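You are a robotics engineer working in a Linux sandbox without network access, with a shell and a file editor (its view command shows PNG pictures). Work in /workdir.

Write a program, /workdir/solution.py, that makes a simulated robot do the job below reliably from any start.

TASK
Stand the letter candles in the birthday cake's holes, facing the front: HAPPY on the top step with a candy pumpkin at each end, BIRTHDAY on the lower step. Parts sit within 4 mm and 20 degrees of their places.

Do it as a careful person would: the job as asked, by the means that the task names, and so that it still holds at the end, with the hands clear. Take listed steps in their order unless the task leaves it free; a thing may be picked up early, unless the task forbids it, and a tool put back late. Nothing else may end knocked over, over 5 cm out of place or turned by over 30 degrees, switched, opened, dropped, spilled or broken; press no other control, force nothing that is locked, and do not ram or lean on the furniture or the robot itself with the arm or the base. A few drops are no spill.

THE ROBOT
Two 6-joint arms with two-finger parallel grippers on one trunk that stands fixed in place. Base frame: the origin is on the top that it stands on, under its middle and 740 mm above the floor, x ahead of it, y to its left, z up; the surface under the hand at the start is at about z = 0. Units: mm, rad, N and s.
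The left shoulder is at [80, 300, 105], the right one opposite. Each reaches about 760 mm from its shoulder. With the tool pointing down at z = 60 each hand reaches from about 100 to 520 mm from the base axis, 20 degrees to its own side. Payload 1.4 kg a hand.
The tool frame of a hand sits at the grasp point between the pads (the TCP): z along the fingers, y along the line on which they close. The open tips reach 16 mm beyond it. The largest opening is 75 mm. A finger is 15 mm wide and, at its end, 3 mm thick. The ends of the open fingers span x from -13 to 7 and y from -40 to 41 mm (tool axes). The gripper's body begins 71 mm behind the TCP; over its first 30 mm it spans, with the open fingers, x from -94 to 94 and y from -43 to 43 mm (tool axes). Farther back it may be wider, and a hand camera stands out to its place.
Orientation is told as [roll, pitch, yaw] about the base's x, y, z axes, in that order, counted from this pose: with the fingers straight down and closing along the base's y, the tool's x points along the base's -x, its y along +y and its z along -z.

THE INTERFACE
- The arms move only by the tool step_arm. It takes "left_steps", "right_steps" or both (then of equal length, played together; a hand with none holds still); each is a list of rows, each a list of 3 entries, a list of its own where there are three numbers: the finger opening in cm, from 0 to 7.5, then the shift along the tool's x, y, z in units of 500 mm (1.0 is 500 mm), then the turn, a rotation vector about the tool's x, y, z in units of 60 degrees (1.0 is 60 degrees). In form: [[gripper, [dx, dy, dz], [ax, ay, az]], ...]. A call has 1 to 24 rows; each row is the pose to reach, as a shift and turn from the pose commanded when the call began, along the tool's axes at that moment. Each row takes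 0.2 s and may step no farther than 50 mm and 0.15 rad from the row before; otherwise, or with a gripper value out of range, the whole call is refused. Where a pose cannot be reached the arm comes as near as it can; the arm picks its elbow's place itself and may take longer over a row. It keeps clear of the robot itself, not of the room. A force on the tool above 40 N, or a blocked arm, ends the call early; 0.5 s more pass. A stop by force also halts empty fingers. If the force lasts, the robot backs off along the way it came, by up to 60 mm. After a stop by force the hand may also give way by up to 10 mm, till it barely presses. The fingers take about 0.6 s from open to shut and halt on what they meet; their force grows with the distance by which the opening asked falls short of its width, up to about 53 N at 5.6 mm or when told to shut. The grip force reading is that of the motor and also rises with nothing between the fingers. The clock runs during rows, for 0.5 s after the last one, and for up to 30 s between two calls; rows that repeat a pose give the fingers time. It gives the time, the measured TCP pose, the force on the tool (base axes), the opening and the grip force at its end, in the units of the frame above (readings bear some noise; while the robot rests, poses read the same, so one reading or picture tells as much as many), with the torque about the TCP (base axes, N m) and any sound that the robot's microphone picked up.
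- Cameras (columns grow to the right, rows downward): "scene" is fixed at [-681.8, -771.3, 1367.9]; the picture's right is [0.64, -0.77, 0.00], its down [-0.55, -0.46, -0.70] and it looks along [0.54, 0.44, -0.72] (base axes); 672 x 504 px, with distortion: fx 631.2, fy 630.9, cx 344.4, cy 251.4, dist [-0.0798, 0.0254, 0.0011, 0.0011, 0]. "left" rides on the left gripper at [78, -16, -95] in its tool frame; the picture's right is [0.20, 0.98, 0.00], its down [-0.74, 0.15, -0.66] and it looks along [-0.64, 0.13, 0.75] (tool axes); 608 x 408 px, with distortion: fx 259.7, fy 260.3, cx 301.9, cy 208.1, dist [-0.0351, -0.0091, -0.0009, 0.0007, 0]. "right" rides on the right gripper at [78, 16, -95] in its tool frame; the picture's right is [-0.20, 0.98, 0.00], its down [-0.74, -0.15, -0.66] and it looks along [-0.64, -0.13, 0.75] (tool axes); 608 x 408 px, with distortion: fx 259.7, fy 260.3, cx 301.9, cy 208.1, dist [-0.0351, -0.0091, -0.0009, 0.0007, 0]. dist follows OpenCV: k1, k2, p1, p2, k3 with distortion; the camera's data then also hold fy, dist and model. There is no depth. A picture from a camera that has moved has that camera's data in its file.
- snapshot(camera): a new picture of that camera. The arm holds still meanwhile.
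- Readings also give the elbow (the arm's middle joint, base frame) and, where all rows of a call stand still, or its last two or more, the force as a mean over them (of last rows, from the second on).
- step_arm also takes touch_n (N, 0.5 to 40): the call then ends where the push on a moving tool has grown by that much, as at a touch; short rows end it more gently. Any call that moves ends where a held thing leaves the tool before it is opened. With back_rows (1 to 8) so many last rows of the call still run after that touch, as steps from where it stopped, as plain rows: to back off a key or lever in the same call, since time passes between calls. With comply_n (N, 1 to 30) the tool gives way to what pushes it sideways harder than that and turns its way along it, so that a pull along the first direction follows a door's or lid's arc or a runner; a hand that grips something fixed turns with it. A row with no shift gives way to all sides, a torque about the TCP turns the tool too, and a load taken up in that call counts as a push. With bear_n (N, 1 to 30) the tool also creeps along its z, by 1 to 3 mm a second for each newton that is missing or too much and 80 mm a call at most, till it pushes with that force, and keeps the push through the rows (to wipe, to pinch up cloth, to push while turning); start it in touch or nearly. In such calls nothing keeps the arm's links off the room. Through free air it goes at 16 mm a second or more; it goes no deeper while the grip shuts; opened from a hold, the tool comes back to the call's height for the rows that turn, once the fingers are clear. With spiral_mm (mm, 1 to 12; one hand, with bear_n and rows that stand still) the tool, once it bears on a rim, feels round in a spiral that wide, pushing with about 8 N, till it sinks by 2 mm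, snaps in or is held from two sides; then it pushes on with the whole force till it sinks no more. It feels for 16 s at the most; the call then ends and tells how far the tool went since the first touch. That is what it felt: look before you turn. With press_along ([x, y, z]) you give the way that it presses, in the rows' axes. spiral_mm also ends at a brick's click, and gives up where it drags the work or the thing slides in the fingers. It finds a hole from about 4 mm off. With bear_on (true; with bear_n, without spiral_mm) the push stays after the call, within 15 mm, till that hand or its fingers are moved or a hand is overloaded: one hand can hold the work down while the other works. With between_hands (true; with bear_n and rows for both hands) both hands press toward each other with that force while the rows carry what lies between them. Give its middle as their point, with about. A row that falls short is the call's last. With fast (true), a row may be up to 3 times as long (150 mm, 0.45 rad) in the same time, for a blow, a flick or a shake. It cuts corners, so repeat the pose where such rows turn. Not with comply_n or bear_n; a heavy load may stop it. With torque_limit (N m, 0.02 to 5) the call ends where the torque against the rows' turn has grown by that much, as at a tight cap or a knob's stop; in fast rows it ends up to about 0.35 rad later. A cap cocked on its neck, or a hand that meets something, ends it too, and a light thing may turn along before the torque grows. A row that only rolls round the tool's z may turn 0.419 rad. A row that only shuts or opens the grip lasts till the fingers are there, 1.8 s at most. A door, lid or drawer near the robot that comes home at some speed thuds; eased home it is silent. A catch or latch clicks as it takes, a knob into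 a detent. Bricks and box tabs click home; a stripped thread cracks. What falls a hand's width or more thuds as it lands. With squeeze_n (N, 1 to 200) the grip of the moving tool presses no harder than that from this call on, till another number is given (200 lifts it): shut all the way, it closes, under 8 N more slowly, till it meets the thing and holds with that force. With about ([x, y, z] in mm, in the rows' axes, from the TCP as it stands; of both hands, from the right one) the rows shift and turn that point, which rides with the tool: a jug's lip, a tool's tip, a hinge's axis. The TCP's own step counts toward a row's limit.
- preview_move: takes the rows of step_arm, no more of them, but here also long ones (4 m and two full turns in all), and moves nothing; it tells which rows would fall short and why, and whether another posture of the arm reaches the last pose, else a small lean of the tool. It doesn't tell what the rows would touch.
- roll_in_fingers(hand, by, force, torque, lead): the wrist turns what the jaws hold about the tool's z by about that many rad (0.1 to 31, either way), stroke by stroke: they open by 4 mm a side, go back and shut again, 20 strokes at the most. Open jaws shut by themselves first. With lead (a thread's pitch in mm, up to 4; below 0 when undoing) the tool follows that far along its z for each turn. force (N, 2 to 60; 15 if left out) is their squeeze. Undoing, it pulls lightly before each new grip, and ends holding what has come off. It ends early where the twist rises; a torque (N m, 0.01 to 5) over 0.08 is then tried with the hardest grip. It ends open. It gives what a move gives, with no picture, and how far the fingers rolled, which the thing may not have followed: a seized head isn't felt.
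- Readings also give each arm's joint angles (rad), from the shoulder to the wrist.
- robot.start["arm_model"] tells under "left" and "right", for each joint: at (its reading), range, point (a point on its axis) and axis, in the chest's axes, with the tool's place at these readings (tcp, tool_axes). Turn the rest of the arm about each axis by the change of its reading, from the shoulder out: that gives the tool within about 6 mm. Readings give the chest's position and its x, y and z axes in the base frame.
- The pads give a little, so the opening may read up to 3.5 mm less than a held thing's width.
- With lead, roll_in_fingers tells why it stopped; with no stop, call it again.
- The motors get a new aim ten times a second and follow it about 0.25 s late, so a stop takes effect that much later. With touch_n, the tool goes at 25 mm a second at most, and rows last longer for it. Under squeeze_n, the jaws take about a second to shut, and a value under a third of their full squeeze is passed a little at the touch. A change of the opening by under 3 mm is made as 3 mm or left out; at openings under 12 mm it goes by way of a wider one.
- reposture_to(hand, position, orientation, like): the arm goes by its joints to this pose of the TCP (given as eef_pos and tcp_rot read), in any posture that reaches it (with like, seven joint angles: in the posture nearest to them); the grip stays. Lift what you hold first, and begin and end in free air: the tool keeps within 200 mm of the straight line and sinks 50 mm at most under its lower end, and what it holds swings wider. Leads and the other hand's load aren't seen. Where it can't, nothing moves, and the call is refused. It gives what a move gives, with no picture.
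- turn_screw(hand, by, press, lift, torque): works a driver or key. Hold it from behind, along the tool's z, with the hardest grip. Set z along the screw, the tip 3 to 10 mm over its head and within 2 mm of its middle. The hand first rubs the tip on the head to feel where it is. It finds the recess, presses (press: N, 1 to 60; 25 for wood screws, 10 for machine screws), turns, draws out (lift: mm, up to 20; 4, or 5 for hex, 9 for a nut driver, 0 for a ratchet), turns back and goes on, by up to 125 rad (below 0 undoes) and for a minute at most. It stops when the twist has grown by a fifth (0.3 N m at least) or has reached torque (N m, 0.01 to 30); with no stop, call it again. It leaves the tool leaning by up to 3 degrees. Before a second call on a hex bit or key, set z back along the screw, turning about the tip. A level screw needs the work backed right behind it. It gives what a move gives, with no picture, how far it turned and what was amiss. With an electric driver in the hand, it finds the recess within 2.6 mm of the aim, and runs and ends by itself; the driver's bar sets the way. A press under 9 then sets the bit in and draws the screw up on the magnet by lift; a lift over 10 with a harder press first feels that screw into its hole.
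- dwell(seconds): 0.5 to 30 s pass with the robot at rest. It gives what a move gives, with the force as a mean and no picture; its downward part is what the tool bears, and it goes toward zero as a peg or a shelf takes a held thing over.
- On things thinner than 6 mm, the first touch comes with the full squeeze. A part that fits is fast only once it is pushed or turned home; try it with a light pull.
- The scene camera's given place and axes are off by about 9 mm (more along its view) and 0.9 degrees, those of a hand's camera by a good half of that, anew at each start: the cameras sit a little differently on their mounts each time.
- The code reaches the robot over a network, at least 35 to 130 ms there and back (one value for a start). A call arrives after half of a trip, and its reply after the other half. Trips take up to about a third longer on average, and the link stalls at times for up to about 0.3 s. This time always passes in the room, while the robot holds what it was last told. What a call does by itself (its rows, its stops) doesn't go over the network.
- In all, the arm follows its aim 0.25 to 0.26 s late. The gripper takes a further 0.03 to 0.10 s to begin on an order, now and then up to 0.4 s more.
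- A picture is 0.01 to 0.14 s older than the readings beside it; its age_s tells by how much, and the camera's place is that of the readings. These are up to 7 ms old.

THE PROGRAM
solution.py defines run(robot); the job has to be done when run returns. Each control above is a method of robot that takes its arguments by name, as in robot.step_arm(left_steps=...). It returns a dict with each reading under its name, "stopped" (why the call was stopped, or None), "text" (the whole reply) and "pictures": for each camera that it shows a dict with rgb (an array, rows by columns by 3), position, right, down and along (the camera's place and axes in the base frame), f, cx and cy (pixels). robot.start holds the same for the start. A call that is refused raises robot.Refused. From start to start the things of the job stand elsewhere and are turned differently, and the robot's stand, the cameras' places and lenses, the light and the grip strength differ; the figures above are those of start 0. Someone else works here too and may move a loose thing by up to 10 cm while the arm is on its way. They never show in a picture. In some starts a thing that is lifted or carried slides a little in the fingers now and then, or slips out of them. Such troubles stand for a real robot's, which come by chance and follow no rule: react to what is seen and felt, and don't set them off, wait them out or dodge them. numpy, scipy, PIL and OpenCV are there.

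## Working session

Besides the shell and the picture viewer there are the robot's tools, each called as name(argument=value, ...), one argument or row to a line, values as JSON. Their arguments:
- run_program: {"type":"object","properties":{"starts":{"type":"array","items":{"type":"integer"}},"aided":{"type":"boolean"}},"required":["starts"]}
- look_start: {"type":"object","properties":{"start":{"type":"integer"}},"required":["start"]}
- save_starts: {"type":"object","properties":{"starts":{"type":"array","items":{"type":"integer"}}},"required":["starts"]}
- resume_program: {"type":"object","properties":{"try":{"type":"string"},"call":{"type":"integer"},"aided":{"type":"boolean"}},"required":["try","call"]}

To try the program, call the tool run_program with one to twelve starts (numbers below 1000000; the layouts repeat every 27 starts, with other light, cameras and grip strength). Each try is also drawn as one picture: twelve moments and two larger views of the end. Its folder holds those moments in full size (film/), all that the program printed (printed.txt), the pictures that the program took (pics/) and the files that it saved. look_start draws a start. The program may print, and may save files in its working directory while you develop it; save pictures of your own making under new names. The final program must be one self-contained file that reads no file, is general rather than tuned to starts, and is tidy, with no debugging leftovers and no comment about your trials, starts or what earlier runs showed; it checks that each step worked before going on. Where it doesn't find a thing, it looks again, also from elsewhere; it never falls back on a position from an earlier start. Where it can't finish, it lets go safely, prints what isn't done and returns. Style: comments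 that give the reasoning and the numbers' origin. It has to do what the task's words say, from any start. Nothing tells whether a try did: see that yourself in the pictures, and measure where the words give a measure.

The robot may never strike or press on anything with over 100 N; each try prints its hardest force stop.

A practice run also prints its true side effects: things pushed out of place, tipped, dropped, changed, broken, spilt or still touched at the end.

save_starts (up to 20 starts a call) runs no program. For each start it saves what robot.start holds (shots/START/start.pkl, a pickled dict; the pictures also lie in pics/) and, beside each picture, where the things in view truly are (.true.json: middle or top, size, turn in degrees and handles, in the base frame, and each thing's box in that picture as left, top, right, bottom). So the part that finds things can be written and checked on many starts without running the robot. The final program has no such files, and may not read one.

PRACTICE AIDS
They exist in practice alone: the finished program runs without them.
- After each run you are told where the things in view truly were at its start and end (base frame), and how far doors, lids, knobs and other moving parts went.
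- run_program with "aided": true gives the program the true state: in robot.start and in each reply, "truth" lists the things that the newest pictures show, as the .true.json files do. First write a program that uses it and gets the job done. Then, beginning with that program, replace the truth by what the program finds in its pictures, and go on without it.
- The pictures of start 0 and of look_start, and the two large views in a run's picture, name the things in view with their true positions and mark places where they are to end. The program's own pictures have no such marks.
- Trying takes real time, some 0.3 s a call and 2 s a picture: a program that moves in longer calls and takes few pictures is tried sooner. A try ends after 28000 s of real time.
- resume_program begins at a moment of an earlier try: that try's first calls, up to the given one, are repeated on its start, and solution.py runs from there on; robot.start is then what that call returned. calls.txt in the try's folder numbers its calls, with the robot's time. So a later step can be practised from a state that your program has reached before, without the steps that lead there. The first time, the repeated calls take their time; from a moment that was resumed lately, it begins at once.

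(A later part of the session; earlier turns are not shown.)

```bash
cd /workdir; ls; ls src dev runs | head -120; wc -l src/*; cat src/10_geom.py src/20_solid.py
```

```text
dev
pics
runs
shots
solution.py
src
start0
view
dev:
base.py
boot.pkl
boot.py
boot2.pkl
cakeT.pkl
cakeobs.pkl
cakeposes.py
cam.py
col.pkl
col0.py
e1.py
e2.py
e3.py
e4.py
e5.py
fing.pkl
fing.py
fits.pkl
logs.py
ls_truth.py
m1.py
m2.py
m3.py
m4.py
m5.py
m6.py
m7.py
m8.py
m9.py
mont.py
p1.py
poses.pkl
q.py
reach.py
rings.py
s1.py
shapes.py
truth.py
vis0.py
wrap.py

runs:
003_start4
004_start0
005_start3
006_start15
007_start3
008_start0
009_start55
009_start56
009_start58
009_start61
009_start63
009_start65

src:
10_geom.py
20_solid.py
30_picture.py
40_models.py
60_arm.py
70_world.py
80_plan.py
  171 src/10_geom.py
  103 src/20_solid.py
  173 src/30_picture.py
  162 src/40_models.py
   93 src/60_arm.py
  106 src/70_world.py
  128 src/80_plan.py
  936 total
import functools
import math

import cv2
import numpy as np
from scipy import ndimage
from scipy.spatial import ConvexHull

# --------------------------------------------------------------------------------------
# Poses: 4 x 4 matrices, mm and rad
# --------------------------------------------------------------------------------------

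DOWN = np.diag([-1.0, 1.0, -1.0])  # tool axes at roll = pitch = yaw = 0
DEG = math.pi / 180


def rot(v):
    return cv2.Rodrigues(np.asarray(v, float))[0]


def rotvec(R):
    sine = 0.5 * np.array([R[2, 1] - R[1, 2], R[0, 2] - R[2, 0], R[1, 0] - R[0, 1]])
    if np.trace(R) > 2.99:  # OpenCV rounds very small turns to nothing
        return sine * (1 + sine @ sine / 6)
    return cv2.Rodrigues(np.ascontiguousarray(R))[0].ravel()


def pose(R=None, p=(0, 0, 0)):
    T = np.eye(4)
    if R is not None:
        T[:3, :3] = R
    T[:3, 3] = p
    return T


def upright(x, y, yaw, z=0.0):
    return pose(rot([0, 0, yaw]), (x, y, z))


def inv(T):
    return pose(T[:3, :3].T, -T[:3, :3].T @ T[:3, 3])


def apply(T, P):
    return np.asarray(P, float) @ T[:3, :3].T + T[:3, 3]


def nudge(x):
    """The small motion given as six numbers: shift, then rotation vector."""
    return pose(rot(x[3:]), x[:3])


def six(T):
    return np.r_[T[:3, 3], rotvec(T[:3, :3])]


def skew(v):
    return np.array([[0, -v[2], v[1]], [v[2], 0, -v[0]], [-v[1], v[0], 0]])


def adjoint(T):
    """Carries small motions (six numbers) from the frame T to its parent frame."""
    A = np.zeros((6, 6))
    A[:3, :3] = A[3:, 3:] = T[:3, :3]
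    A[:3, 3:] = skew(T[:3, 3]) @ T[:3, :3]
    return A


def raised(T, dz):
    return pose(p=(0, 0, dz)) @ T


def yaw_of(T):
    return math.atan2(T[1, 0], T[0, 0])


def wrap(a):
    return (a + math.pi) % (2 * math.pi) - math.pi


def level(T):
    """The same place and yaw, standing on the table."""
    return upright(T[0, 3], T[1, 3], yaw_of(T))


def read_pose(reply, hand):
    roll, pitch, yaw = reply[hand + "_tcp_rot"]
    R = rot([0, 0, yaw]) @ rot([0, pitch, 0]) @ rot([roll, 0, 0]) @ DOWN
    return pose(R, reply[hand + "_eef_pos"])


class Kinematics:
    """Closed form for the arm in arm_model: a turret, three parallel pitch joints, and a
    sideways and a rolling wrist joint whose axes meet in the point called the wrist."""

    def __init__(self, model, chest):
        used = [0, 1, 3, 4, 5, 6]  # the third of the seven listed joints is a dummy
        point = np.array(model["point"])[used] + chest
        axis = np.array(model["axis"])[used]
        self.base = point[0, :2]
        self.offset = np.linalg.norm(point[1, :2] - self.base)
        self.height = point[1, 2]
        self.upper = np.linalg.norm(point[2] - point[1])
        self.fore = np.linalg.norm(point[3] - point[2])
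        wrist = point[5] + axis[5] * ((point[4] - point[5]) @ axis[5])
        self.drop = np.linalg.norm(wrist - point[3])
        u, _, vt = np.linalg.svd(np.array(model["tool_axes"]).T)
        tool = pose(u @ vt, np.array(model["tcp"]) + chest)
        self.wrist = apply(inv(tool), wrist) * [1, 0, 1]
        # The angles here count about +z, +y, +y, +y, +x, +z of the unturned arm; the
        # model's ranges are carried over to them.
        here = self.angles(tool)
        sense = np.sign(np.sum(axis * self.chain(here)[2], axis=1))
        room = np.array(model["range"])[used] - np.array(model["at"])[used, None]
        self.low, self.high = np.sort(here[:, None] + sense[:, None] * room, axis=1).T

    def angles(self, T):
        """Joint angles for a tool pose, elbow up; None beyond the arm's length."""
        wrist = apply(T, self.wrist)
        dx, dy = wrist[:2] - self.base
        M = rot([0, 0, -math.atan2(dy, dx)]) @ T[:3, :3] @ DOWN
        return self.posture(wrist, math.atan2(M[0, 2], M[2, 2]),
                            -math.asin(max(-1, min(1, M[1, 2]))), math.atan2(M[1, 0], M[1, 1]))

    def posture(self, wrist, pitch, sideways, roll):
        dx, dy = wrist[:2] - self.base
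        r = math.hypot(dx, dy) - self.offset + self.drop * math.sin(pitch)
        z = wrist[2] - self.height + self.drop * math.cos(pitch)
        c = (r * r + z * z - self.upper ** 2 - self.fore ** 2) / (2 * self.upper * self.fore)
        if abs(c) >= 1:
            return None
        elbow = math.acos(c)
        shoulder = math.atan2(r, z) - math.atan2(self.fore * math.sin(elbow), self.upper + self.fore * c)
        return np.array([math.atan2(dy, dx), shoulder, elbow, pitch - shoulder - elbow, sideways, roll])

    def between(self, a, b, count):
        """Postures from a to b that take the wrist along a straight line."""
        ends = [np.r_[self.chain(q)[1][-1], q[1:4].sum(), q[4:]] for q in (a, b)]
        path = []
        for t in np.linspace(0, 1, count):
            x = (1 - t) * ends[0] + t * ends[1]
            q = self.posture(x[:3], *x[3:])
            path.append(np.clip((1 - t) * a + t * b if q is None else q,
                                np.minimum(self.low + 0.1, np.minimum(a, b)),
                                np.maximum(self.high - 0.1, np.maximum(a, b))))

    def chain(self, q):
        """The tool pose, and a point on each joint's axis with that axis."""
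        turret = rot([0, 0, q[0]])
        out, side, up = turret.T
        pitch = q[1] + q[2] + q[3]
        base = np.r_[self.base, 0]
        shoulder = base + self.offset * out + self.height * up
        elbow = shoulder + self.upper * (math.sin(q[1]) * out + math.cos(q[1]) * up)
        bend = elbow + self.fore * (math.sin(q[1] + q[2]) * out + math.cos(q[1] + q[2]) * up)
        wrist = bend - self.drop * (math.sin(pitch) * out + math.cos(pitch) * up)
        R4 = turret @ rot([0, pitch, 0])
        R5 = R4 @ rot([q[4], 0, 0])
        R = R5 @ rot([0, 0, q[5]]) @ DOWN
        return (pose(R, wrist - R @ self.wrist), np.array([base, shoulder, elbow, bend, wrist, wrist]),
                np.array([up, side, side, side, R4[:, 0], R5[:, 2]]))

    def tool(self, q):
        return self.chain(q)[0]

    def spare(self, q):
        """How far the posture is from a joint's end or from the stretched elbow, in rad."""
        if q is None:
            return -1.0
        return min((q - self.low).min(), (self.high - q).min(), 0.4 * (q[2] - 0.25))


# --------------------------------------------------------------------------------------
# Convex solids: they give outlines to look for, hide things, and stand in the way
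# --------------------------------------------------------------------------------------

class Shape:
    """A union of convex solids, each given by points that it spans. step is the spacing of
    the points on its edges."""

    def __init__(self, solids, step):
        hulls = [ConvexHull(np.asarray(points, float)) for points in solids]
        self.solids = [hull.points[hull.vertices] for hull in hulls]
        planes = [np.unique(hull.equations.round(4), axis=0) for hull in hulls]
        most = max(map(len, planes))
        self.planes = np.array([np.resize(rows, (most, 4)) for rows in planes])
        edges = np.array([row for hull in hulls for row in self.edge_points(hull, step)])
        self.edges = edges[self.distance(edges[:, 0]) > -0.05]
        self.points = np.concatenate(self.solids + [self.edges[:, 0]])

    @staticmethod
    def edge_points(hull, step):
        """Gives: a point on an edge, the edge's direction, and the normals of its two faces."""
        for face, others in enumerate(hull.neighbors):
            for k, other in enumerate(others):
                first, second = hull.equations[[face, other], :3]
                if other > face and first @ second < 0.9999:
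                    a, b = hull.points[np.delete(hull.simplices[face], k)]
                    length = np.linalg.norm(b - a)
                    count = max(1, round(length / step))
                    for i in range(count):
                        yield a + (b - a) * (i + 0.5) / count, (b - a) / length, first, second

    def distance(self, P):
        """Distance of points from the shape: below 0 inside, a little short off its edges."""
        return (self.planes[..., :3] @ P.T + self.planes[..., 3:]).max(axis=1).min(axis=0)

    def crossed(self, eye, P, grow=0.0):
        """Which of the lines from eye to the points P pass through the shape."""
        start = (self.planes[..., :3] @ eye + self.planes[..., 3] - grow)[..., None]
        rate = self.planes[..., :3] @ (P - eye).T
        rate[np.abs(rate) < 1e-9] = 1e-9
        at = -start / rate
        enter = np.where(rate < 0, at, 0).max(axis=1)
        leave = np.where(rate > 0, at, 1).min(axis=1)
        return (np.maximum(enter, 0) < np.minimum(leave, 1)).any(axis=0)

    def outline(self, eye, clear):
        """The outline as seen from eye, where at least clear mm of background show beside it."""
        P, along, first, second = self.edges.transpose(1, 0, 2)
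        rim = np.sum((eye - P) * first, axis=1) * np.sum((eye - P) * second, axis=1) < 0
        P, along, outward = P[rim], along[rim], (first + second)[rim]
        across = np.cross(along, P - eye)
        across *= (np.sign(np.sum(across * outward, axis=1)) / np.linalg.norm(across, axis=1))[:, None]
        covered = np.zeros(len(P), bool)
        for offset in (0.1, clear):
            covered |= self.crossed(eye, eye + 3 * (P + offset * across - eye))
        return P[~covered], along[~covered], across[~covered]


def box(xs, ys, zs):
    return np.array([(x, y, z) for x in xs for y in ys for z in zs], float)


def circle(count):
    a = np.arange(count) * 2 * math.pi / count
    return np.c_[np.cos(a), np.sin(a), np.zeros(count)]


def turned(profile, count):
    """The solid with these (radius, height) round the z axis."""
    return np.concatenate([radius * circle(count) + (0, 0, z) for radius, z in profile])


def slab(half_x, y0, y1, radius, zs):
    """A box with rounded upright edges."""
    rim = radius * circle(8)
    centres = [(x, y, z) for x in (radius - half_x, half_x - radius) for y in (y0 + radius, y1 - radius) for z in zs]
    return np.concatenate([rim + centre for centre in centres])


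def border(half_x, y0, y1, radius, z, step):
    """Points round a level rectangle with rounded corners: (points, along, outward)."""
    points, outward = [], []
    centres = np.array([(half_x - radius, y1 - radius, z), (radius - half_x, y1 - radius, z),
                        (radius - half_x, y0 + radius, z), (half_x - radius, y0 + radius, z)])
    for k, centre in enumerate(centres):
        outward.append(circle(8)[2 * k + 1])
        points.append(centre + radius * outward[-1])
        side, run = circle(4)[(k + 1) % 4], centres[(k + 1) % 4] - centre
        count = round(np.linalg.norm(run) / step)
        outward += [side] * count
        points += [centre + radius * side + run * (i + 0.5) / count for i in range(count)]
    return np.array(points), np.cross((0, 0, 1), outward), np.array(outward)


def hidden(eye, P, things, grow=0.0):
    """Which points are hidden from eye by things, given as (pose, shape)."""
    out = np.zeros(len(P), bool)
    for T, thing in things:
        back = inv(T)
        out |= thing.crossed(apply(back, eye), apply(back, P), grow)
    return out
```

```bash
cd /workdir; cat src/30_picture.py src/40_models.py
```

```text
# --------------------------------------------------------------------------------------
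# Pictures, and fitting the pose of a known shape to their edges
# --------------------------------------------------------------------------------------

# Colours as log(red/green), log(blue/green) and log(green), the first two counted from
# the gripper's grey: their middle and their scatter, measured on the things themselves.
COLOURS = {
    "grey": ((0.00, 0.02, 5.1), (0.06, 0.06, 0.45)),
    "dark": ((0.00, 0.00, 3.6), (0.08, 0.08, 0.45)),
    "cream": ((0.02, -0.14, 5.3), (0.06, 0.06, 0.30)),
    "wood": ((0.21, -0.33, 4.85), (0.07, 0.07, 0.33)),
    "stripe": ((0.42, -0.50, 4.0), (0.08, 0.10, 0.30)),
    "gold": ((0.24, -0.82, 4.75), (0.09, 0.16, 0.35)),
    "orange": ((0.61, -1.05, 4.6), (0.12, 0.25, 0.38)),
    "yellow": ((0.25, -1.60, 4.9), (0.10, 0.40, 0.35)),
    "brown": ((0.36, -0.30, 3.95), (0.08, 0.08, 0.33)),
    "red": ((1.00, -0.22, 3.9), (0.20, 0.13, 0.38)),
    "pink": ((0.62, 0.31, 4.45), (0.13, 0.10, 0.38)),
    "purple": ((0.44, 0.67, 4.1), (0.12, 0.16, 0.38)),
    "blue": ((-0.38, 0.46, 4.4), (0.15, 0.12, 0.38)),
    "teal": ((-0.80, -0.02, 4.65), (0.25, 0.12, 0.38)),
    "green": ((-0.66, -0.61, 4.55), (0.22, 0.14, 0.42)),
}


def chroma(rgb):
    light = np.log(rgb + 8)  # the 8 keeps the grain of dark pixels from swinging the ratios
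    return np.stack([light[..., 0] - light[..., 1], light[..., 2] - light[..., 1], light[..., 1]], -1)


class Picture:
    def __init__(self, data):
        self.rgb = np.asarray(data["rgb"], np.float32)
        self.size = np.array(self.rgb.shape[1::-1])
        self.focal = np.array([data["f"], data["fy"]])
        self.centre = np.array([data["cx"], data["cy"]])
        self.dist = np.array(data["dist"], float)
        u, _, vt = np.linalg.svd(np.array([data["right"], data["down"], data["along"]]).T)
        self.read = pose(u @ vt, data["position"])  # where the robot takes the camera to be

    def features(self):
        """For each colour, how likely each pixel is to be of it."""
        colour = chroma(cv2.GaussianBlur(self.rgb, (0, 0), 0.6))
        gripper = colour[-70:, 200:-200]  # its body fills the middle of the picture's lower edge
        colour[..., :2] -= np.median(gripper[..., :2], axis=(0, 1))
        odds = {}
        for name, (middle, scatter) in COLOURS.items():
            off = cv2.transform(colour, np.c_[np.eye(3), -np.array(middle)] / np.array(scatter)[:, None])
            odds[name] = (1 + cv2.transform(off * off, np.ones((1, 3))) / 4) ** -3
        total = sum(odds.values())
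        features = {name: value / total for name, value in odds.items()}
        features["shade"] = -0.8 * colour[..., 2]
        features["ring"] = 0.8 * (colour[..., 0] - colour[..., 1] - colour[..., 2])
        return features

    def px(self, P):
        """Pixels of points given in the camera's frame."""
        xy = P[..., :2] / np.maximum(P[..., 2:], 1e-3)
        x, y = xy[..., 0], xy[..., 1]
        r = np.minimum(x * x + y * y, 3.0)  # the lens model folds back beyond the picture's corners
        k1, k2, p1, p2, k3 = self.dist
        gain = 1 + r * (k1 + r * (k2 + r * k3))
        bent = np.stack([x * gain + 2 * p1 * x * y + p2 * (r + 2 * x * x),
                         y * gain + 2 * p2 * x * y + p1 * (r + 2 * y * y)], -1)
        return bent * self.focal + self.centre

    def rays(self, uv):
        xy = (np.asarray(uv, float) - self.centre) / self.focal
        for _ in range(8):
            xy = xy + (uv - self.px(np.c_[xy, np.ones(len(xy))])) / self.focal
        return np.c_[xy, np.ones(len(xy))]

    def shows(self, P, margin=4):
        uv = self.px(P)
        return (P[..., 2] > 20) & np.all((uv > margin) & (uv < self.size - margin), axis=-1)

    def motion(self, T, P):
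        """How the pixels of a thing's points P move with a small motion of the thing."""
        uv = self.px(apply(T, P))
        shifts = np.stack([self.px(apply(T, P + 0.01 * e)) - uv for e in np.eye(3)], -1) / 0.01
        return uv, np.concatenate([shifts, np.cross(P[:, None], shifts)], -1)


def sample(image, uv):
    """The image at a table of pixels (rows x columns x 2)."""
    return cv2.remap(image, uv.astype(np.float32), None, cv2.INTER_LINEAR, borderMode=cv2.BORDER_REPLICATE)


def find_edges(picture, uv, across, feature, reach):
    """Looks from each pixel uv up to reach pixels along and against across for the place
    where the feature falls. Gives how far off that place is, and the height of the fall."""
    s = np.arange(-reach - 3, reach + 3.01, 0.5)
    line = uv[:, None] + s[:, None] * across[:, None]
    beside = across[:, None, ::-1] * (1, -1)
    colours, value = (sum(sample(image, line + k * beside) for k in (-1, 0, 1)) / 3
                      for image in (picture.rgb, picture.features[feature]))
    fall = -5 * ndimage.gaussian_filter1d(value, 2, axis=1, order=1)
    fall[:, :5] = fall[:, -5:] = -1
    i, k = np.arange(len(uv)), (fall * np.exp(-0.4 * (s / reach) ** 2)).argmax(axis=1)
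    height = fall[i, k]
    # A feature is not linear in the light, so it would shift a blurred edge. The exact
    # place is the steepest point of the mix between the colours on the two sides.
    contrast = colours[i, np.maximum(k - 5, 0)] - colours[i, np.minimum(k + 5, len(s) - 1)]
    fall = -ndimage.gaussian_filter1d(np.einsum("nsc,nc->ns", colours, contrast), 1.4, axis=1, order=1)
    near = np.abs(np.arange(len(s)) - k[:, None]) <= 3
    k = np.where(near, fall, -np.inf).argmax(axis=1).clip(1, len(s) - 2)
    before, top, after = fall[i, k - 1], fall[i, k], fall[i, k + 1]
    return s[k] + 0.25 * np.clip((before - after) / (before - 2 * top + after - 1e-9), -2, 2), height


class Fit:
    """The pose T of a thing in the camera's frame, from a guess with the covariance spread.

    edges(eye) lists what shows from eye (in the thing's frame) as groups of: points on
    edges, their directions, the way out of the thing, and a feature that falls that way.
    info and pull are what the picture alone says: its cost is x'(info)x - 2(pull)'x for a
    small motion x of T. seen counts the edge points in view, met those found in place."""

    def __init__(self, picture, guess, spread, edges):
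        self.T, self.info, self.pull = guess, np.zeros((6, 6)), np.zeros(6)
        self.seen = self.met = 0
        self.prior, self.moved = np.linalg.inv(spread), np.zeros(6)
        reach, last_rounds = None, 2
        while last_rounds:
            groups = self.in_view(picture, edges)
            if not groups:
                self.seen = self.met = 0
                return
            J = np.concatenate([group[0] for group in groups])
            if reach is None:
                reach = np.clip(2.5 * np.sqrt(np.percentile(np.sum(J @ spread * J, axis=1), 80)), 3, 26)
            found = [find_edges(picture, *group[1:], reach) for group in groups]
            offset, height = (np.concatenate(column) for column in zip(*found))
            self.improve(guess, J, offset, np.clip(height / 0.2 - 0.5, 0, 1), reach / 5)
            last_rounds -= reach == 3
            reach = max(3, 0.6 * reach)

    def in_view(self, picture, edges):
        groups = []
        for P, along, outward, feature in edges(inv(self.T)[:3, 3]):
            keep = picture.shows(apply(self.T, P))
            if keep.any():
                uv, J = picture.motion(self.T, P[keep])
                across = np.einsum("nij,nj->ni", J[..., :3], along[keep])[:, ::-1] * (1, -1)
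                sense = np.sign(np.einsum("ni,nij,nj->n", across, J[..., :3], outward[keep]))
                across *= (sense / (np.linalg.norm(across, axis=1) + 1e-9))[:, None]
                groups.append((np.einsum("ni,nij->nj", across, J), uv, across, feature))
        return groups

    def improve(self, guess, J, offset, sure, tolerance):
        """A robust least-squares step; the tolerance (pixels) narrows as it goes."""
        step = np.zeros(6)
        for slack in (4, 2, 1.5, 1, 1):
            weight = sure / (1 + ((offset - J @ step) / (slack * tolerance)) ** 2) ** 2 / tolerance ** 2
            self.info = J.T @ (J * weight[:, None])
            step = np.linalg.solve(self.info + self.prior, J.T @ (weight * offset) - self.prior @ self.moved)
        self.T = self.T @ nudge(step)
        self.moved = six(inv(guess) @ self.T)
        self.left = offset - J @ step
        self.pull = J.T @ (weight * self.left)
        self.hits = (sure > 0.3) & (np.abs(self.left) < 1.3)
        self.seen, self.met = len(offset), int(self.hits.sum())

    @property
    def share(self):
        return self.met / max(self.seen, 1)

    @property
    def spread(self):
        return np.linalg.inv(self.info + self.prior)


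# --------------------------------------------------------------------------------------
# The shapes of the things, measured in close pictures. Each stands at z = 0 with its
# x along its rows of holes (the way the words read) and its y toward its back.
# --------------------------------------------------------------------------------------

UP = np.array([0.0, 0.0, 1.0])


def select(group, keep):
    return tuple(column[keep] for column in group[:3]) + group[3:]


def facing(eye, P, outward):
    """The cosine between each outward direction and the way to eye."""
    return np.sum((eye - P) * outward, axis=1) / np.linalg.norm(eye - P, axis=1)


def plate_outline(eye, rim, foot):
    """The outline of a plate: its top edge on the far sides, its foot on the near ones."""
    P, along, outward = rim
    P = P.copy()
    P[facing(eye, P, outward) > 0, 2] = foot
    return P, along, outward


def rings(holes, radius):
    outward = np.tile(circle(8), (len(holes), 1))
    return np.repeat(holes, 8, axis=0) + radius * outward, np.cross(UP, outward), outward


class Cake:
    name = "cake"
    turn = 2 * math.pi  # the turn after which it looks the same
    holes = np.array([(34 * (i - 3), 42, 104) for i in range(7)]
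                     + [(34 * (i - 3.5), -44, 58) for i in range(8)], float)
    tiers = Shape([slab(130, 5, 79, 12, (58, 104)), slab(147.5, -90, 90, 12, (6, 58))], 1000)
    shape = Shape(tiers.solids + [box((-160, 160), (-105, 105), (0, 6.5))], 15)
    stripes = [border(130, 5, 79, 12, 84.3, 8), border(147.5, -90, 90, 12, 38, 8)]  # their upper edges
    board = border(159.8, -104.7, 104.7, 4, 6.7, 10)
    # For the search: colour, height, (half length, front, back) of an area, and its weight
    areas = [("gold", 6, (160, -105, 105), 3), ("gold", 6, (140, -85, 85), -3), ("gold", 6, (185, -130, 130), -1),
             ("stripe", 24, (156, -99, 99), 3), ("stripe", 24, (138, -81, 81), -3),
             ("stripe", 72, (139, -4, 88), 3), ("stripe", 72, (121, 14, 70), -3),
             ("cream", 104, (130, 5, 79), 0.4), ("cream", 58, (147, -90, 0), 0.4)]

    def edges(self, eye, free):
        groups = []
        for P, along, outward in self.stripes:
            groups.append(select((P, along, np.tile(UP, (len(P), 1)), "stripe"), facing(eye, P, outward) > 0.3))
        board = plate_outline(eye, self.board, 1.3)
        groups.append(select(board + ("gold",), ~self.tiers.crossed(eye, board[0], 3)))
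        ring = rings(self.holes[free], 5.4)
        groups.append(select(ring + ("ring",), ~self.tiers.crossed(eye, ring[0] + 4 * UP, 3)))
        return groups


class Block:
    name = "block"
    turn = math.pi
    holes = np.array([(x, y, 28) for y in (-40, 40) for x in (-84, -28, 28, 84)], float)
    shape = Shape([slab(120, -75, 75, 8, (0, 28))], 15)
    rim = border(120, -74.8, 74.8, 8.3, 28, 7)
    areas = [("wood", 14, (124, -79, 79), 2.5), ("wood", 14, (155, -110, 110), -1.5)]

    def edges(self, eye, free):
        return [plate_outline(eye, self.rim, 0) + ("wood",),
                rings(self.holes[free], 2.75) + ("shade",)]


def bowl(top, bottom, straight, widest):
    a = np.linspace(0, math.pi, 7)
    arc = np.c_[straight + (widest - straight) * np.sin(a), (top + bottom + (top - bottom) * np.cos(a)) / 2]
    return [(-8.8, top), *arc, (-8.8, bottom)]


def stroke(a, b):
    """A stroke of a letter: 4.4 mm wide with round ends, 9 mm thick, cut off by the foot."""
    a, b = np.array(a, float), np.array(b, float)
    along = (b - a) / np.linalg.norm(b - a)
    rim = 2.2 * circle(8)[:, :2] @ np.array([along, (-along[1], along[0])])
    return [(x, y, max(z, 4)) for x, z in np.r_[a + rim, b + rim] for y in (-4.5, 4.5)]


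SPIKE = 22.0  # its length under each part
TIP = np.array([0.0, 0.0, -SPIKE])
CARRIED = Shape([np.r_[box((-12, 12), (-8, 8), (0, 40)), [TIP]]], 1000)  # about the room that any part takes


class Letter:
    thickness = 9.0
    middle = np.array([0.0, 0.0, 21.0])  # where the pads take it
    bulk = Shape([box((-11, 11), (-4.5, 4.5), (0, 40)), box((-9, 9), (-0.5, 0.5), (40, 45))], 12)  # with wicks

    def __init__(self, name, colour, symmetric, *lines):
        self.name, self.symmetric = name, symmetric
        self.pieces = [(Shape([stroke(a, b) for line in lines for a, b in zip(line, line[1:])], 1.7), colour)]


class Pumpkin:
    name, symmetric = "pumpkin", True
    thickness = 26.0
    middle = np.array([0.0, 0.0, 11.5])
    bulk = Shape([turned([(8, 0), (13.5, 6), (13.5, 15), (3, 27)], 8)], 30)
    body = turned([(13 * math.cos(a), 10.5 + 10.5 * math.sin(a)) for a in np.linspace(-1.25, 1.25, 9)], 20)
    pieces = [(Shape([body], 5), "orange"), (Shape([turned([(2.5, 21), (1.8, 27)], 8)], 1.5), "green")]


STEM = [(-8.8, 4), (-8.8, 37.8)]
KINDS = {kind.name: kind for kind in (
    Letter("H", "red", True, STEM, [(8.8, 4), (8.8, 37.8)], [(-8.8, 22.3), (8.8, 22.3)]),
    Letter("A", "blue", True, [(-8.8, 4), (0, 37.8), (8.8, 4)], [(-5, 18), (5, 18)]),
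    Letter("P", "green", False, STEM, bowl(37.8, 21, 1, 8.8)),
    Letter("Y", "purple", True, [(0, 4), (0, 22)], [(-8.8, 37.8), (0, 22), (8.8, 37.8)]),
    Letter("B", "pink", False, STEM, bowl(37.8, 23, 0, 6.8), bowl(23, 7, 1.5, 8.8)),
    Letter("I", "teal", True, [(0, 7), (0, 37.8)], [(-5, 7), (5, 7)], [(-5, 37.8), (5, 37.8)]),
    Letter("R", "yellow", False, STEM, bowl(37.8, 22, 1, 8.4), [(-0.5, 22), (8.8, 4)]),
    Letter("T", "brown", True, [(0, 4), (0, 37.8)], [(-8.8, 37.8), (8.8, 37.8)]),
    Letter("D", "orange", False, STEM, bowl(37.8, 7, -2, 8.8)),
    Pumpkin())}

# What belongs in each of the cake's holes, and the order that the card behind it shows:
# HAPPY, the pumpkins, BIRTHDAY.
WANTED = ["pumpkin", *"HAPPY", "pumpkin", *"BIRTHDAY"]
ORDER = [1, 2, 3, 4, 5, 0, 6, *range(7, 15)]


@functools.cache
def gripper(opening):
    """The fingers and their carriage in the tool frame. A finger is a pyramid with an upright
    face toward the camera and a back that slants away at 43 degrees."""
    tip = [(6, 0, 16.3), (6, 2.9, 16.1), (-4.5, 0, 16.4), (-4.5, 1.5, 16.1)]
    kink = [(6, 0, -10.7), (6, 7.7, -10.7), (-30, 0, -10.7), (-30, 3, -10.7)]
    root = [(x, y, z) for x in (6, -63) for y in (0, 24) for z in (-48, -71) if (x, y, z) != (-63, 24, -48)]
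    fingers = [[(x, side * (opening / 2 + y), z) for x, y, z in corners]
               for side in (1, -1) for corners in (tip + kink, kink + root)]
    return Shape(fingers + [box((-94, 6), (-43, 43), (-101, -62))], 1000)


@functools.cache
def hand(opening, side):
    """The same with the camera (a 28 mm cube on a stalk) and the wrist's motors."""
    camera = box((59, 97), (-16 * side - 16, -16 * side + 16), (-114, -76))
    stalk = np.r_[camera[::2], box((0, 0), (-10, 10), (-160, -130))]
    return Shape(gripper(opening).solids + [camera, stalk, box((-84, 0), (-40, 40), (-200, -101))], 1000)


def finger_edges(opening):
    """Points on the fingers' outlines in the tool frame: (points, along, outward, feature)."""
    lines = [((6, 2.93, 16.09), (6, 7.68, -10.69), (0, 1, 0), 8),
             ((6, 7.68, -10.69), (6, 23.02, -47.42), (0, 1, 0), 10),
             ((-4.49, 0, 16.39), (-18.45, 0.24, 1.81), (0, -1, 0), 8),
             ((-18.45, 0.24, 1.81), (-48.25, 2.35, -31.1), (0, -1, 0), 8),
             ((6, 0.4, 16.09), (6, 1.9, 16.09), (0, 0, 1), 3),
             ((4.5, 0.1, 16.13), (-3.5, 0.1, 16.36), (0, 0, 1), 4)]
    rows = []
    for a, b, outward, count in lines:
        a, run = np.add(a, (0, opening / 2, 0)), np.subtract(b, a)
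        for side in (1, -1):
            rows += [np.array([a + t * run, run, outward]) * (1, side, 1) for t in np.linspace(0.1, 0.9, count)]
    return (*np.array(rows).transpose(1, 0, 2), "shade")
```

```bash
cd /workdir; cat src/60_arm.py src/70_world.py src/80_plan.py
```

```text
# --------------------------------------------------------------------------------------
# An arm: moving it, and what is known of its errors
# --------------------------------------------------------------------------------------

class Blocked(Exception):
    """A move was stopped by force or fell short."""


class Arm:
    def __init__(self, robot, name):
        self.robot, self.name = robot, name
        self.kin = Kinematics(robot.start["arm_model"][name], np.array(robot.start["chest position"]))
        self.side = 1 if name == "left" else -1
        self.note(robot.start)
        self.given_mount = inv(self.read) @ Picture(robot.start["pictures"][name]).read
        self.errors = np.zeros(15)  # offsets of six joints and of the camera, and three joints' sag
        self.opening = self.width
        self.aim = self.wanted = self.read  # the commanded pose, and the reading it is meant to give
        self.lead = np.zeros(6)
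        self.held = None

    def note(self, reply):
        self.read = read_pose(reply, self.name)
        self.width = reply[self.name + "_width"]
        self.force = np.array(reply[self.name + "_force"])

    @property
    def mount(self):
        return self.given_mount @ nudge(self.errors[6:12])

    @staticmethod
    def loads(q):
        """The weight's lever on the shoulder, the elbow and the wrist's bend, each about 1."""
        upper, fore, hand = np.sin(np.cumsum(q[1:4]))
        return np.array([upper + 0.7 * fore - 0.3 * hand, fore - 0.5 * hand, -hand])

    def offsets(self, q):
        return self.errors[:6] + np.r_[0, self.errors[12:] * self.loads(q), 0, 0]

    def true_angles(self):
        q = self.kin.angles(self.read)
        return q + self.offsets(q)

    def tool(self):
        return self.kin.tool(self.true_angles())

    def spare(self, T):
        """The room that the joints have left at a tool pose; their ends go by their readings."""
        q = self.kin.angles(T)
        return -1.0 if q is None else self.kin.spare(q - self.offsets(q))

    def as_read(self, q):
        return self.kin.tool(q - self.offsets(q - self.offsets(q)))

    def send(self, poses, opening=None, rest=0, **options):
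        """Commands one row for each pose, and rest more that stand still."""
        if opening is not None:
            self.opening = opening
        poses = list(poses) + [poses[-1]] * rest
        for first in range(0, len(poses), 24):
            steps = [six(inv(self.aim) @ T) for T in poses[first:first + 24]]
            rows = [[min(self.opening / 10, 7.5), (x[:3] / 500).tolist(), (x[3:] / (60 * DEG)).tolist()]
                    for x in steps]
            reply = self.robot.step_arm(**{self.name + "_steps": rows}, **options)
            self.note(reply)
            self.aim = self.aim @ nudge(steps[-1])
            if reply["stopped"] or "out of reach" in reply["text"]:
                self.aim = self.wanted = self.read
                self.lead[:] = 0
                raise Blocked(f"the {self.name} arm was stopped: {reply['stopped'] or 'out of reach'}")

    def follow(self, path, opening=None, rest=2):
        """Goes along a finely spaced list of postures, in rows of up to 35 mm and 0.11 rad."""
        poses = [self.as_read(q) for q in path]
        rows = [self.aim]
        for here, ahead in zip(poses, poses[1:]):
            step = six(inv(rows[-1]) @ ahead)
            if np.linalg.norm(step[:3]) > 35 or np.linalg.norm(step[3:]) > 0.11:
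                rows.append(here)
        self.wanted, self.lead = poses[-1], np.zeros(6)
        self.send(rows[1:] + poses[-1:], opening, rest)

    def anchor(self):
        """Rows count from the commanded pose, which is never reported: this sets it anew."""
        R = self.read[:3, :3] @ DOWN
        turn = [math.atan2(R[2, 1], R[2, 2]), -math.asin(R[2, 0]), math.atan2(R[1, 0], R[0, 0])]
        self.aim = self.wanted = self.read
        self.note(self.robot.reposture_to(hand=self.name, position=self.read[:3, 3].tolist(), orientation=turn))

    def look(self):
        return Picture(self.robot.snapshot(camera=self.name)["pictures"][self.name])


# --------------------------------------------------------------------------------------
# What is where. The arms' readings are off by degrees, so the offsets of their joints and
# cameras are worked out together with the places of the things, from all sightings so far.
# --------------------------------------------------------------------------------------

def spread_of(*sigmas):
    return np.diag(np.square(sigmas))


class Thing:
    """The cake or a block. Each time it is found moved, it gets a new place."""

    def __init__(self, model):
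        self.model = model
        self.place = None  # x, y, yaw

    @property
    def pose(self):
        return upright(*self.place)


class Part:
    """A candle or a pumpkin. local is its pose in the frame of what it stands on or, while it is
    held, of the tool."""

    def __init__(self, kind, on, local):
        self.kind, self.on, self.local = kind, on, local

    @property
    def pose(self):
        return self.on.pose @ self.local

    @property
    def hole(self):
        """The hole that it stands in, if any."""
        off = np.linalg.norm(self.on.model.holes - self.local[:3, 3], axis=1)
        return int(off.argmin()) if off.min() < 5 else None


class World:
    # How far the joints and the cameras' mounts are off at most starts, by the task's figures
    ERRORS = np.r_[[2.2 * DEG] * 6, [4.5] * 3, [0.35 * DEG] * 3, [SAG * DEG] * 3]

    def __init__(self, arms):
        self.arms = arms
        self.places, self.sightings = [], []
        self.cake, self.blocks, self.parts = Thing(Cake()), [], []
        self.spread = np.diag(np.tile(self.ERRORS, len(arms)) ** 2)

    @property
    def things(self):
        return [thing for thing in [self.cake] + self.blocks if thing.place is not None]

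    def free_holes(self, thing, without=None):
        others = [part.local[:3, 3] for part in self.parts if part.on is thing and part is not without]
        return [i for i, hole in enumerate(thing.model.holes) if all(np.linalg.norm(hole - p) > 20 for p in others)]

    def predict(self, arm, angles, place):
        """A thing's pose in an arm's camera (of the tool, without place), how it depends on
        the unknowns, and the covariance that play in the joints and the fit add to it."""
        count = len(self.ERRORS)
        J = np.zeros((6, count * len(self.arms) + 3 * len(self.places)))
        own = J[:, count * self.arms.index(arm):]
        tool, points, axes = arm.kin.chain(angles + arm.offsets(angles))
        where = tool if place is None else upright(*place)
        T = inv(tool @ arm.mount) @ where
        own[:, 6:12] = -adjoint(inv(T))
        if place is not None:
            own[:, :6] = -adjoint(inv(where)) @ np.c_[np.cross(points, axes), axes].T
            own[:, 12:15] = own[:, 1:4] * arm.loads(angles)
            column = count * len(self.arms) + 3 * [p is place for p in self.places].index(True)
            J[:2, column:column + 2], J[5, column + 2] = where[:2, :2].T, 1
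        play = own[:, :12] * np.r_[[JIT * DEG] * 6, [0.25] * 3, [0.04 * DEG] * 3]
        return T, J, play @ play.T

    def record(self, view, place, fit):
        """Adds a sighting and solves for all the unknowns again (Gauss-Newton)."""
        self.sightings.append((view.arm, view.angles, place, fit))
        count = len(self.ERRORS)
        for _ in range(3):
            now = np.concatenate([arm.errors for arm in self.arms] + [np.zeros(3)] * len(self.places))
            sigma = np.concatenate([self.ERRORS] * len(self.arms) + [(100, 100, 1)] * len(self.places))
            A, b = np.diag(sigma ** -2.0), -now / sigma ** 2
            for arm, angles, where, seen in self.sightings:
                T, J, play = self.predict(arm, angles, where)
                soften = np.linalg.inv(np.eye(6) + seen.info @ play)
                A += J.T @ soften @ seen.info @ J
                b += J.T @ soften @ (seen.pull - seen.info @ six(inv(seen.T) @ T))
            self.spread = np.linalg.inv(A)
            step = self.spread @ b
            for i, arm in enumerate(self.arms):
                arm.errors += step[count * i:count * (i + 1)]
            for where, change in zip(self.places, step[count * len(self.arms):].reshape(-1, 3)):
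                where += change

    def new_place(self, T, sigma=100.0):
        self.places.append(np.array([T[0, 3], T[1, 3], yaw_of(T)]))
        self.spread = np.pad(self.spread, (0, 3))
        self.spread[-3:, -3:] = spread_of(sigma, sigma, sigma / 100)
        return self.places[-1]

    def expect(self, view, place):
        T, J, play = self.predict(view.arm, view.angles, place)
        return T, J @ self.spread @ J.T + play


# --------------------------------------------------------------------------------------
# Planning: what is in the way, paths, and which grips take a part to its hole
# --------------------------------------------------------------------------------------

HOVER = SPIKE + 13  # the lift at which a spike, or the fingers' ends, are well clear
TILTS = np.array([0, 8, 14, 20, 26, 32, 38]) * DEG
# The robot's camera pole and the arms' pedestals
POSTS = Shape([turned([(52, 0), (52, 50)], 8), turned([(35, 0), (35, 500)], 8)]
              + [turned([(55, 0), (55, 140)], 8) + (60, y, 0) for y in (300, -300)], 25)


class Room:
    """Everything that the hands must not touch, but for one part."""

    def __init__(self, world, without=None):
        standing = [(thing.pose, thing.model.shape) for thing in world.things]
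        # The instruction card stands behind the things and leans back by 30 degrees.
        self.rear = max([apply(T, shape.points)[:, 0].max() for T, shape in standing], default=300)
        standing.append((np.eye(4), POSTS))
        self.large = [(inv(T), shape) for T, shape in standing]
        standing += [(part.pose, part.kind.bulk) for part in world.parts if part is not without and part.on]
        self.points = np.concatenate([apply(T, shape.points) for T, shape in standing])

    def clearance(self, T, shape):
        own = apply(T, shape.points)
        gaps = [own[:, 2].min(), (self.rear - own[:, 0] + own[:, 2] * math.tan(30 * DEG)).min() + 20]
        gaps += [thing.distance(apply(back, own)).min() for back, thing in self.large]
        near = np.all((self.points > own.min(axis=0) - 40) & (self.points < own.max(axis=0) + 40), axis=1)
        if near.any():
            gaps.append(shape.distance(apply(inv(T), self.points[near])).min())
        return min(gaps)

    def clearance_of(self, arm, q, opening):
        tool = arm.kin.tool(q)
        gap = self.clearance(tool, hand(round(opening), arm.side))
        if arm.held:
            gap = min(gap, self.clearance(tool @ arm.held.local, CARRIED))
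        return gap


def lifted(q, turn):
    """Raising the shoulder alone lifts the hand, and never runs another joint into its end."""
    return q - (0, turn, 0, 0, 0, 0)


def path_to(room, arm, goal, opening, margin=20):
    """Up, across and down again, no higher than keeps margin mm from everything."""
    start = arm.true_angles()
    turns = np.arange(0, 0.7, 0.07)
    ends = [[turn for turn in turns if room.clearance_of(arm, lifted(q, turn), opening) > margin]
            for q in (start, goal)]
    for up, down in sorted(((a, b) for a in ends[0] for b in ends[1]), key=lambda pair: sum(pair) + max(pair)):
        across = arm.kin.between(lifted(start, up), lifted(goal, down), 121)
        if all(room.clearance_of(arm, across[k], opening) > margin for k in [60, 30, 90, *range(4, 120, 4)]):
            return np.r_[np.linspace(start, across[0], 30), across, np.linspace(across[-1], goal, 30)]
    raise Blocked(f"the {arm.name} arm finds no free way")


def grip(kind, turn, tilt):
    """The tool's pose in a standing part's frame: the fingers close on its two faces (turn 0 or
    pi), and lean along them with the camera going down. The pads' middle is 10 mm past the TCP."""
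    return pose(rot([0, 0, turn]) @ DOWN @ rot([0, -tilt, 0]), kind.middle) @ pose(p=(0, 0, -10))


def open_for(kind):
    return round(kind.thickness + 15)


def grip_cost(room, arm, kind, tool):
    """How awkward it is to take or leave a part with this tool pose; infinite if it can't be done."""
    spare = min(arm.spare(T) for T in (tool, raised(tool, HOVER)))
    if spare < 0.02:
        return math.inf
    gap = min(room.clearance(tool, hand(round(opening), arm.side)) for opening in (kind.thickness, open_for(kind)))
    if gap < 2:
        return math.inf
    return 60 * max(0, 0.12 - spare) + 1.2 * max(0, 8 - gap)


def next_move(world, part, hole):
    """The first move (arm, turn, tilt, holder, hole, yaw) of the best route of a part to a hole
    of the cake, with the route's cost. Where no single grip serves at both ends, the part is
    stood in a free hole on the way, at any yaw, and taken anew: twice at the most."""
    room, kind = Room(world, part), part.kind
    turns = np.arange(12) * math.pi / 6 if kind.name == "pumpkin" else (0, math.pi)
    grips = [(arm, turn, tilt) for arm in world.arms for turn in turns for tilt in TILTS]
    # At about 20 degrees the hand's camera sees the spike, and the fingers stand clear of neighbours.
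    per_move = np.array([10 + 8 * abs(tilt - 20 * DEG) for _, _, tilt in grips])

    def costs(T):
        return np.array([grip_cost(room, arm, kind, T @ grip(kind, turn, tilt)) for arm, turn, tilt in grips])

    def station(thing, index, yaw):
        return thing.pose @ pose(rot([0, 0, yaw]), thing.model.holes[index])

    take = costs(part.pose) + per_move
    if kind.name == "pumpkin":  # it is round, so it may arrive at any yaw; unturned is a little better
        leave = costs(station(world.cake, hole, 0)).reshape(len(world.arms), 12, -1)
        options = np.array([take + np.roll(leave, -k, axis=1).ravel() + 0.5 * min(k, 12 - k) for k in range(12)])
        k, first = np.unravel_index(options.argmin(), options.shape)
        best = options[k, first], (*grips[first], world.cake, hole, k * math.pi / 6)
        leave = np.repeat(leave.min(axis=1, keepdims=True), 12, axis=1).ravel()
    else:
        leave = costs(station(world.cake, hole, 0))
        first = (take + leave).argmin()
        best = take[first] + leave[first], (*grips[first], world.cake, hole, 0.0)
    if best[0] < 21 or not np.isfinite(take.min() + leave.min()):
        return best
    stations, table = [], []
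    for thing in world.things:
        for index in world.free_holes(thing, part):
            if thing is world.cake and index != hole and WANTED[index] == kind.name:
                continue  # there it would look as if it had been set out of its order
            for k in range(1 if kind.name == "pumpkin" else 6):
                here = costs(station(thing, index, k * math.pi / 6)) + (0 if thing is world.cake else 1.5)
                stations.append((thing, index, k * math.pi / 6))
                table.append(here)
                if kind.name != "pumpkin":  # half a turn on, the two sides change places
                    stations.append((thing, index, k * math.pi / 6 + math.pi))
                    table.append(here.reshape(len(world.arms), 2, -1)[:, ::-1].ravel())
    table = np.array(table)
    onward = (table + per_move + leave).min(axis=1)  # from each station to the hole in one move
    onward = np.minimum(onward, (table + per_move + (table + onward[:, None]).min(axis=0)).min(axis=1))
    total = take + table + onward[:, None]
    stop, first = np.unravel_index(total.argmin(), total.shape)
    return min(best, (total[stop, first], (*grips[first], *stations[stop])), key=lambda option: option[0])
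```

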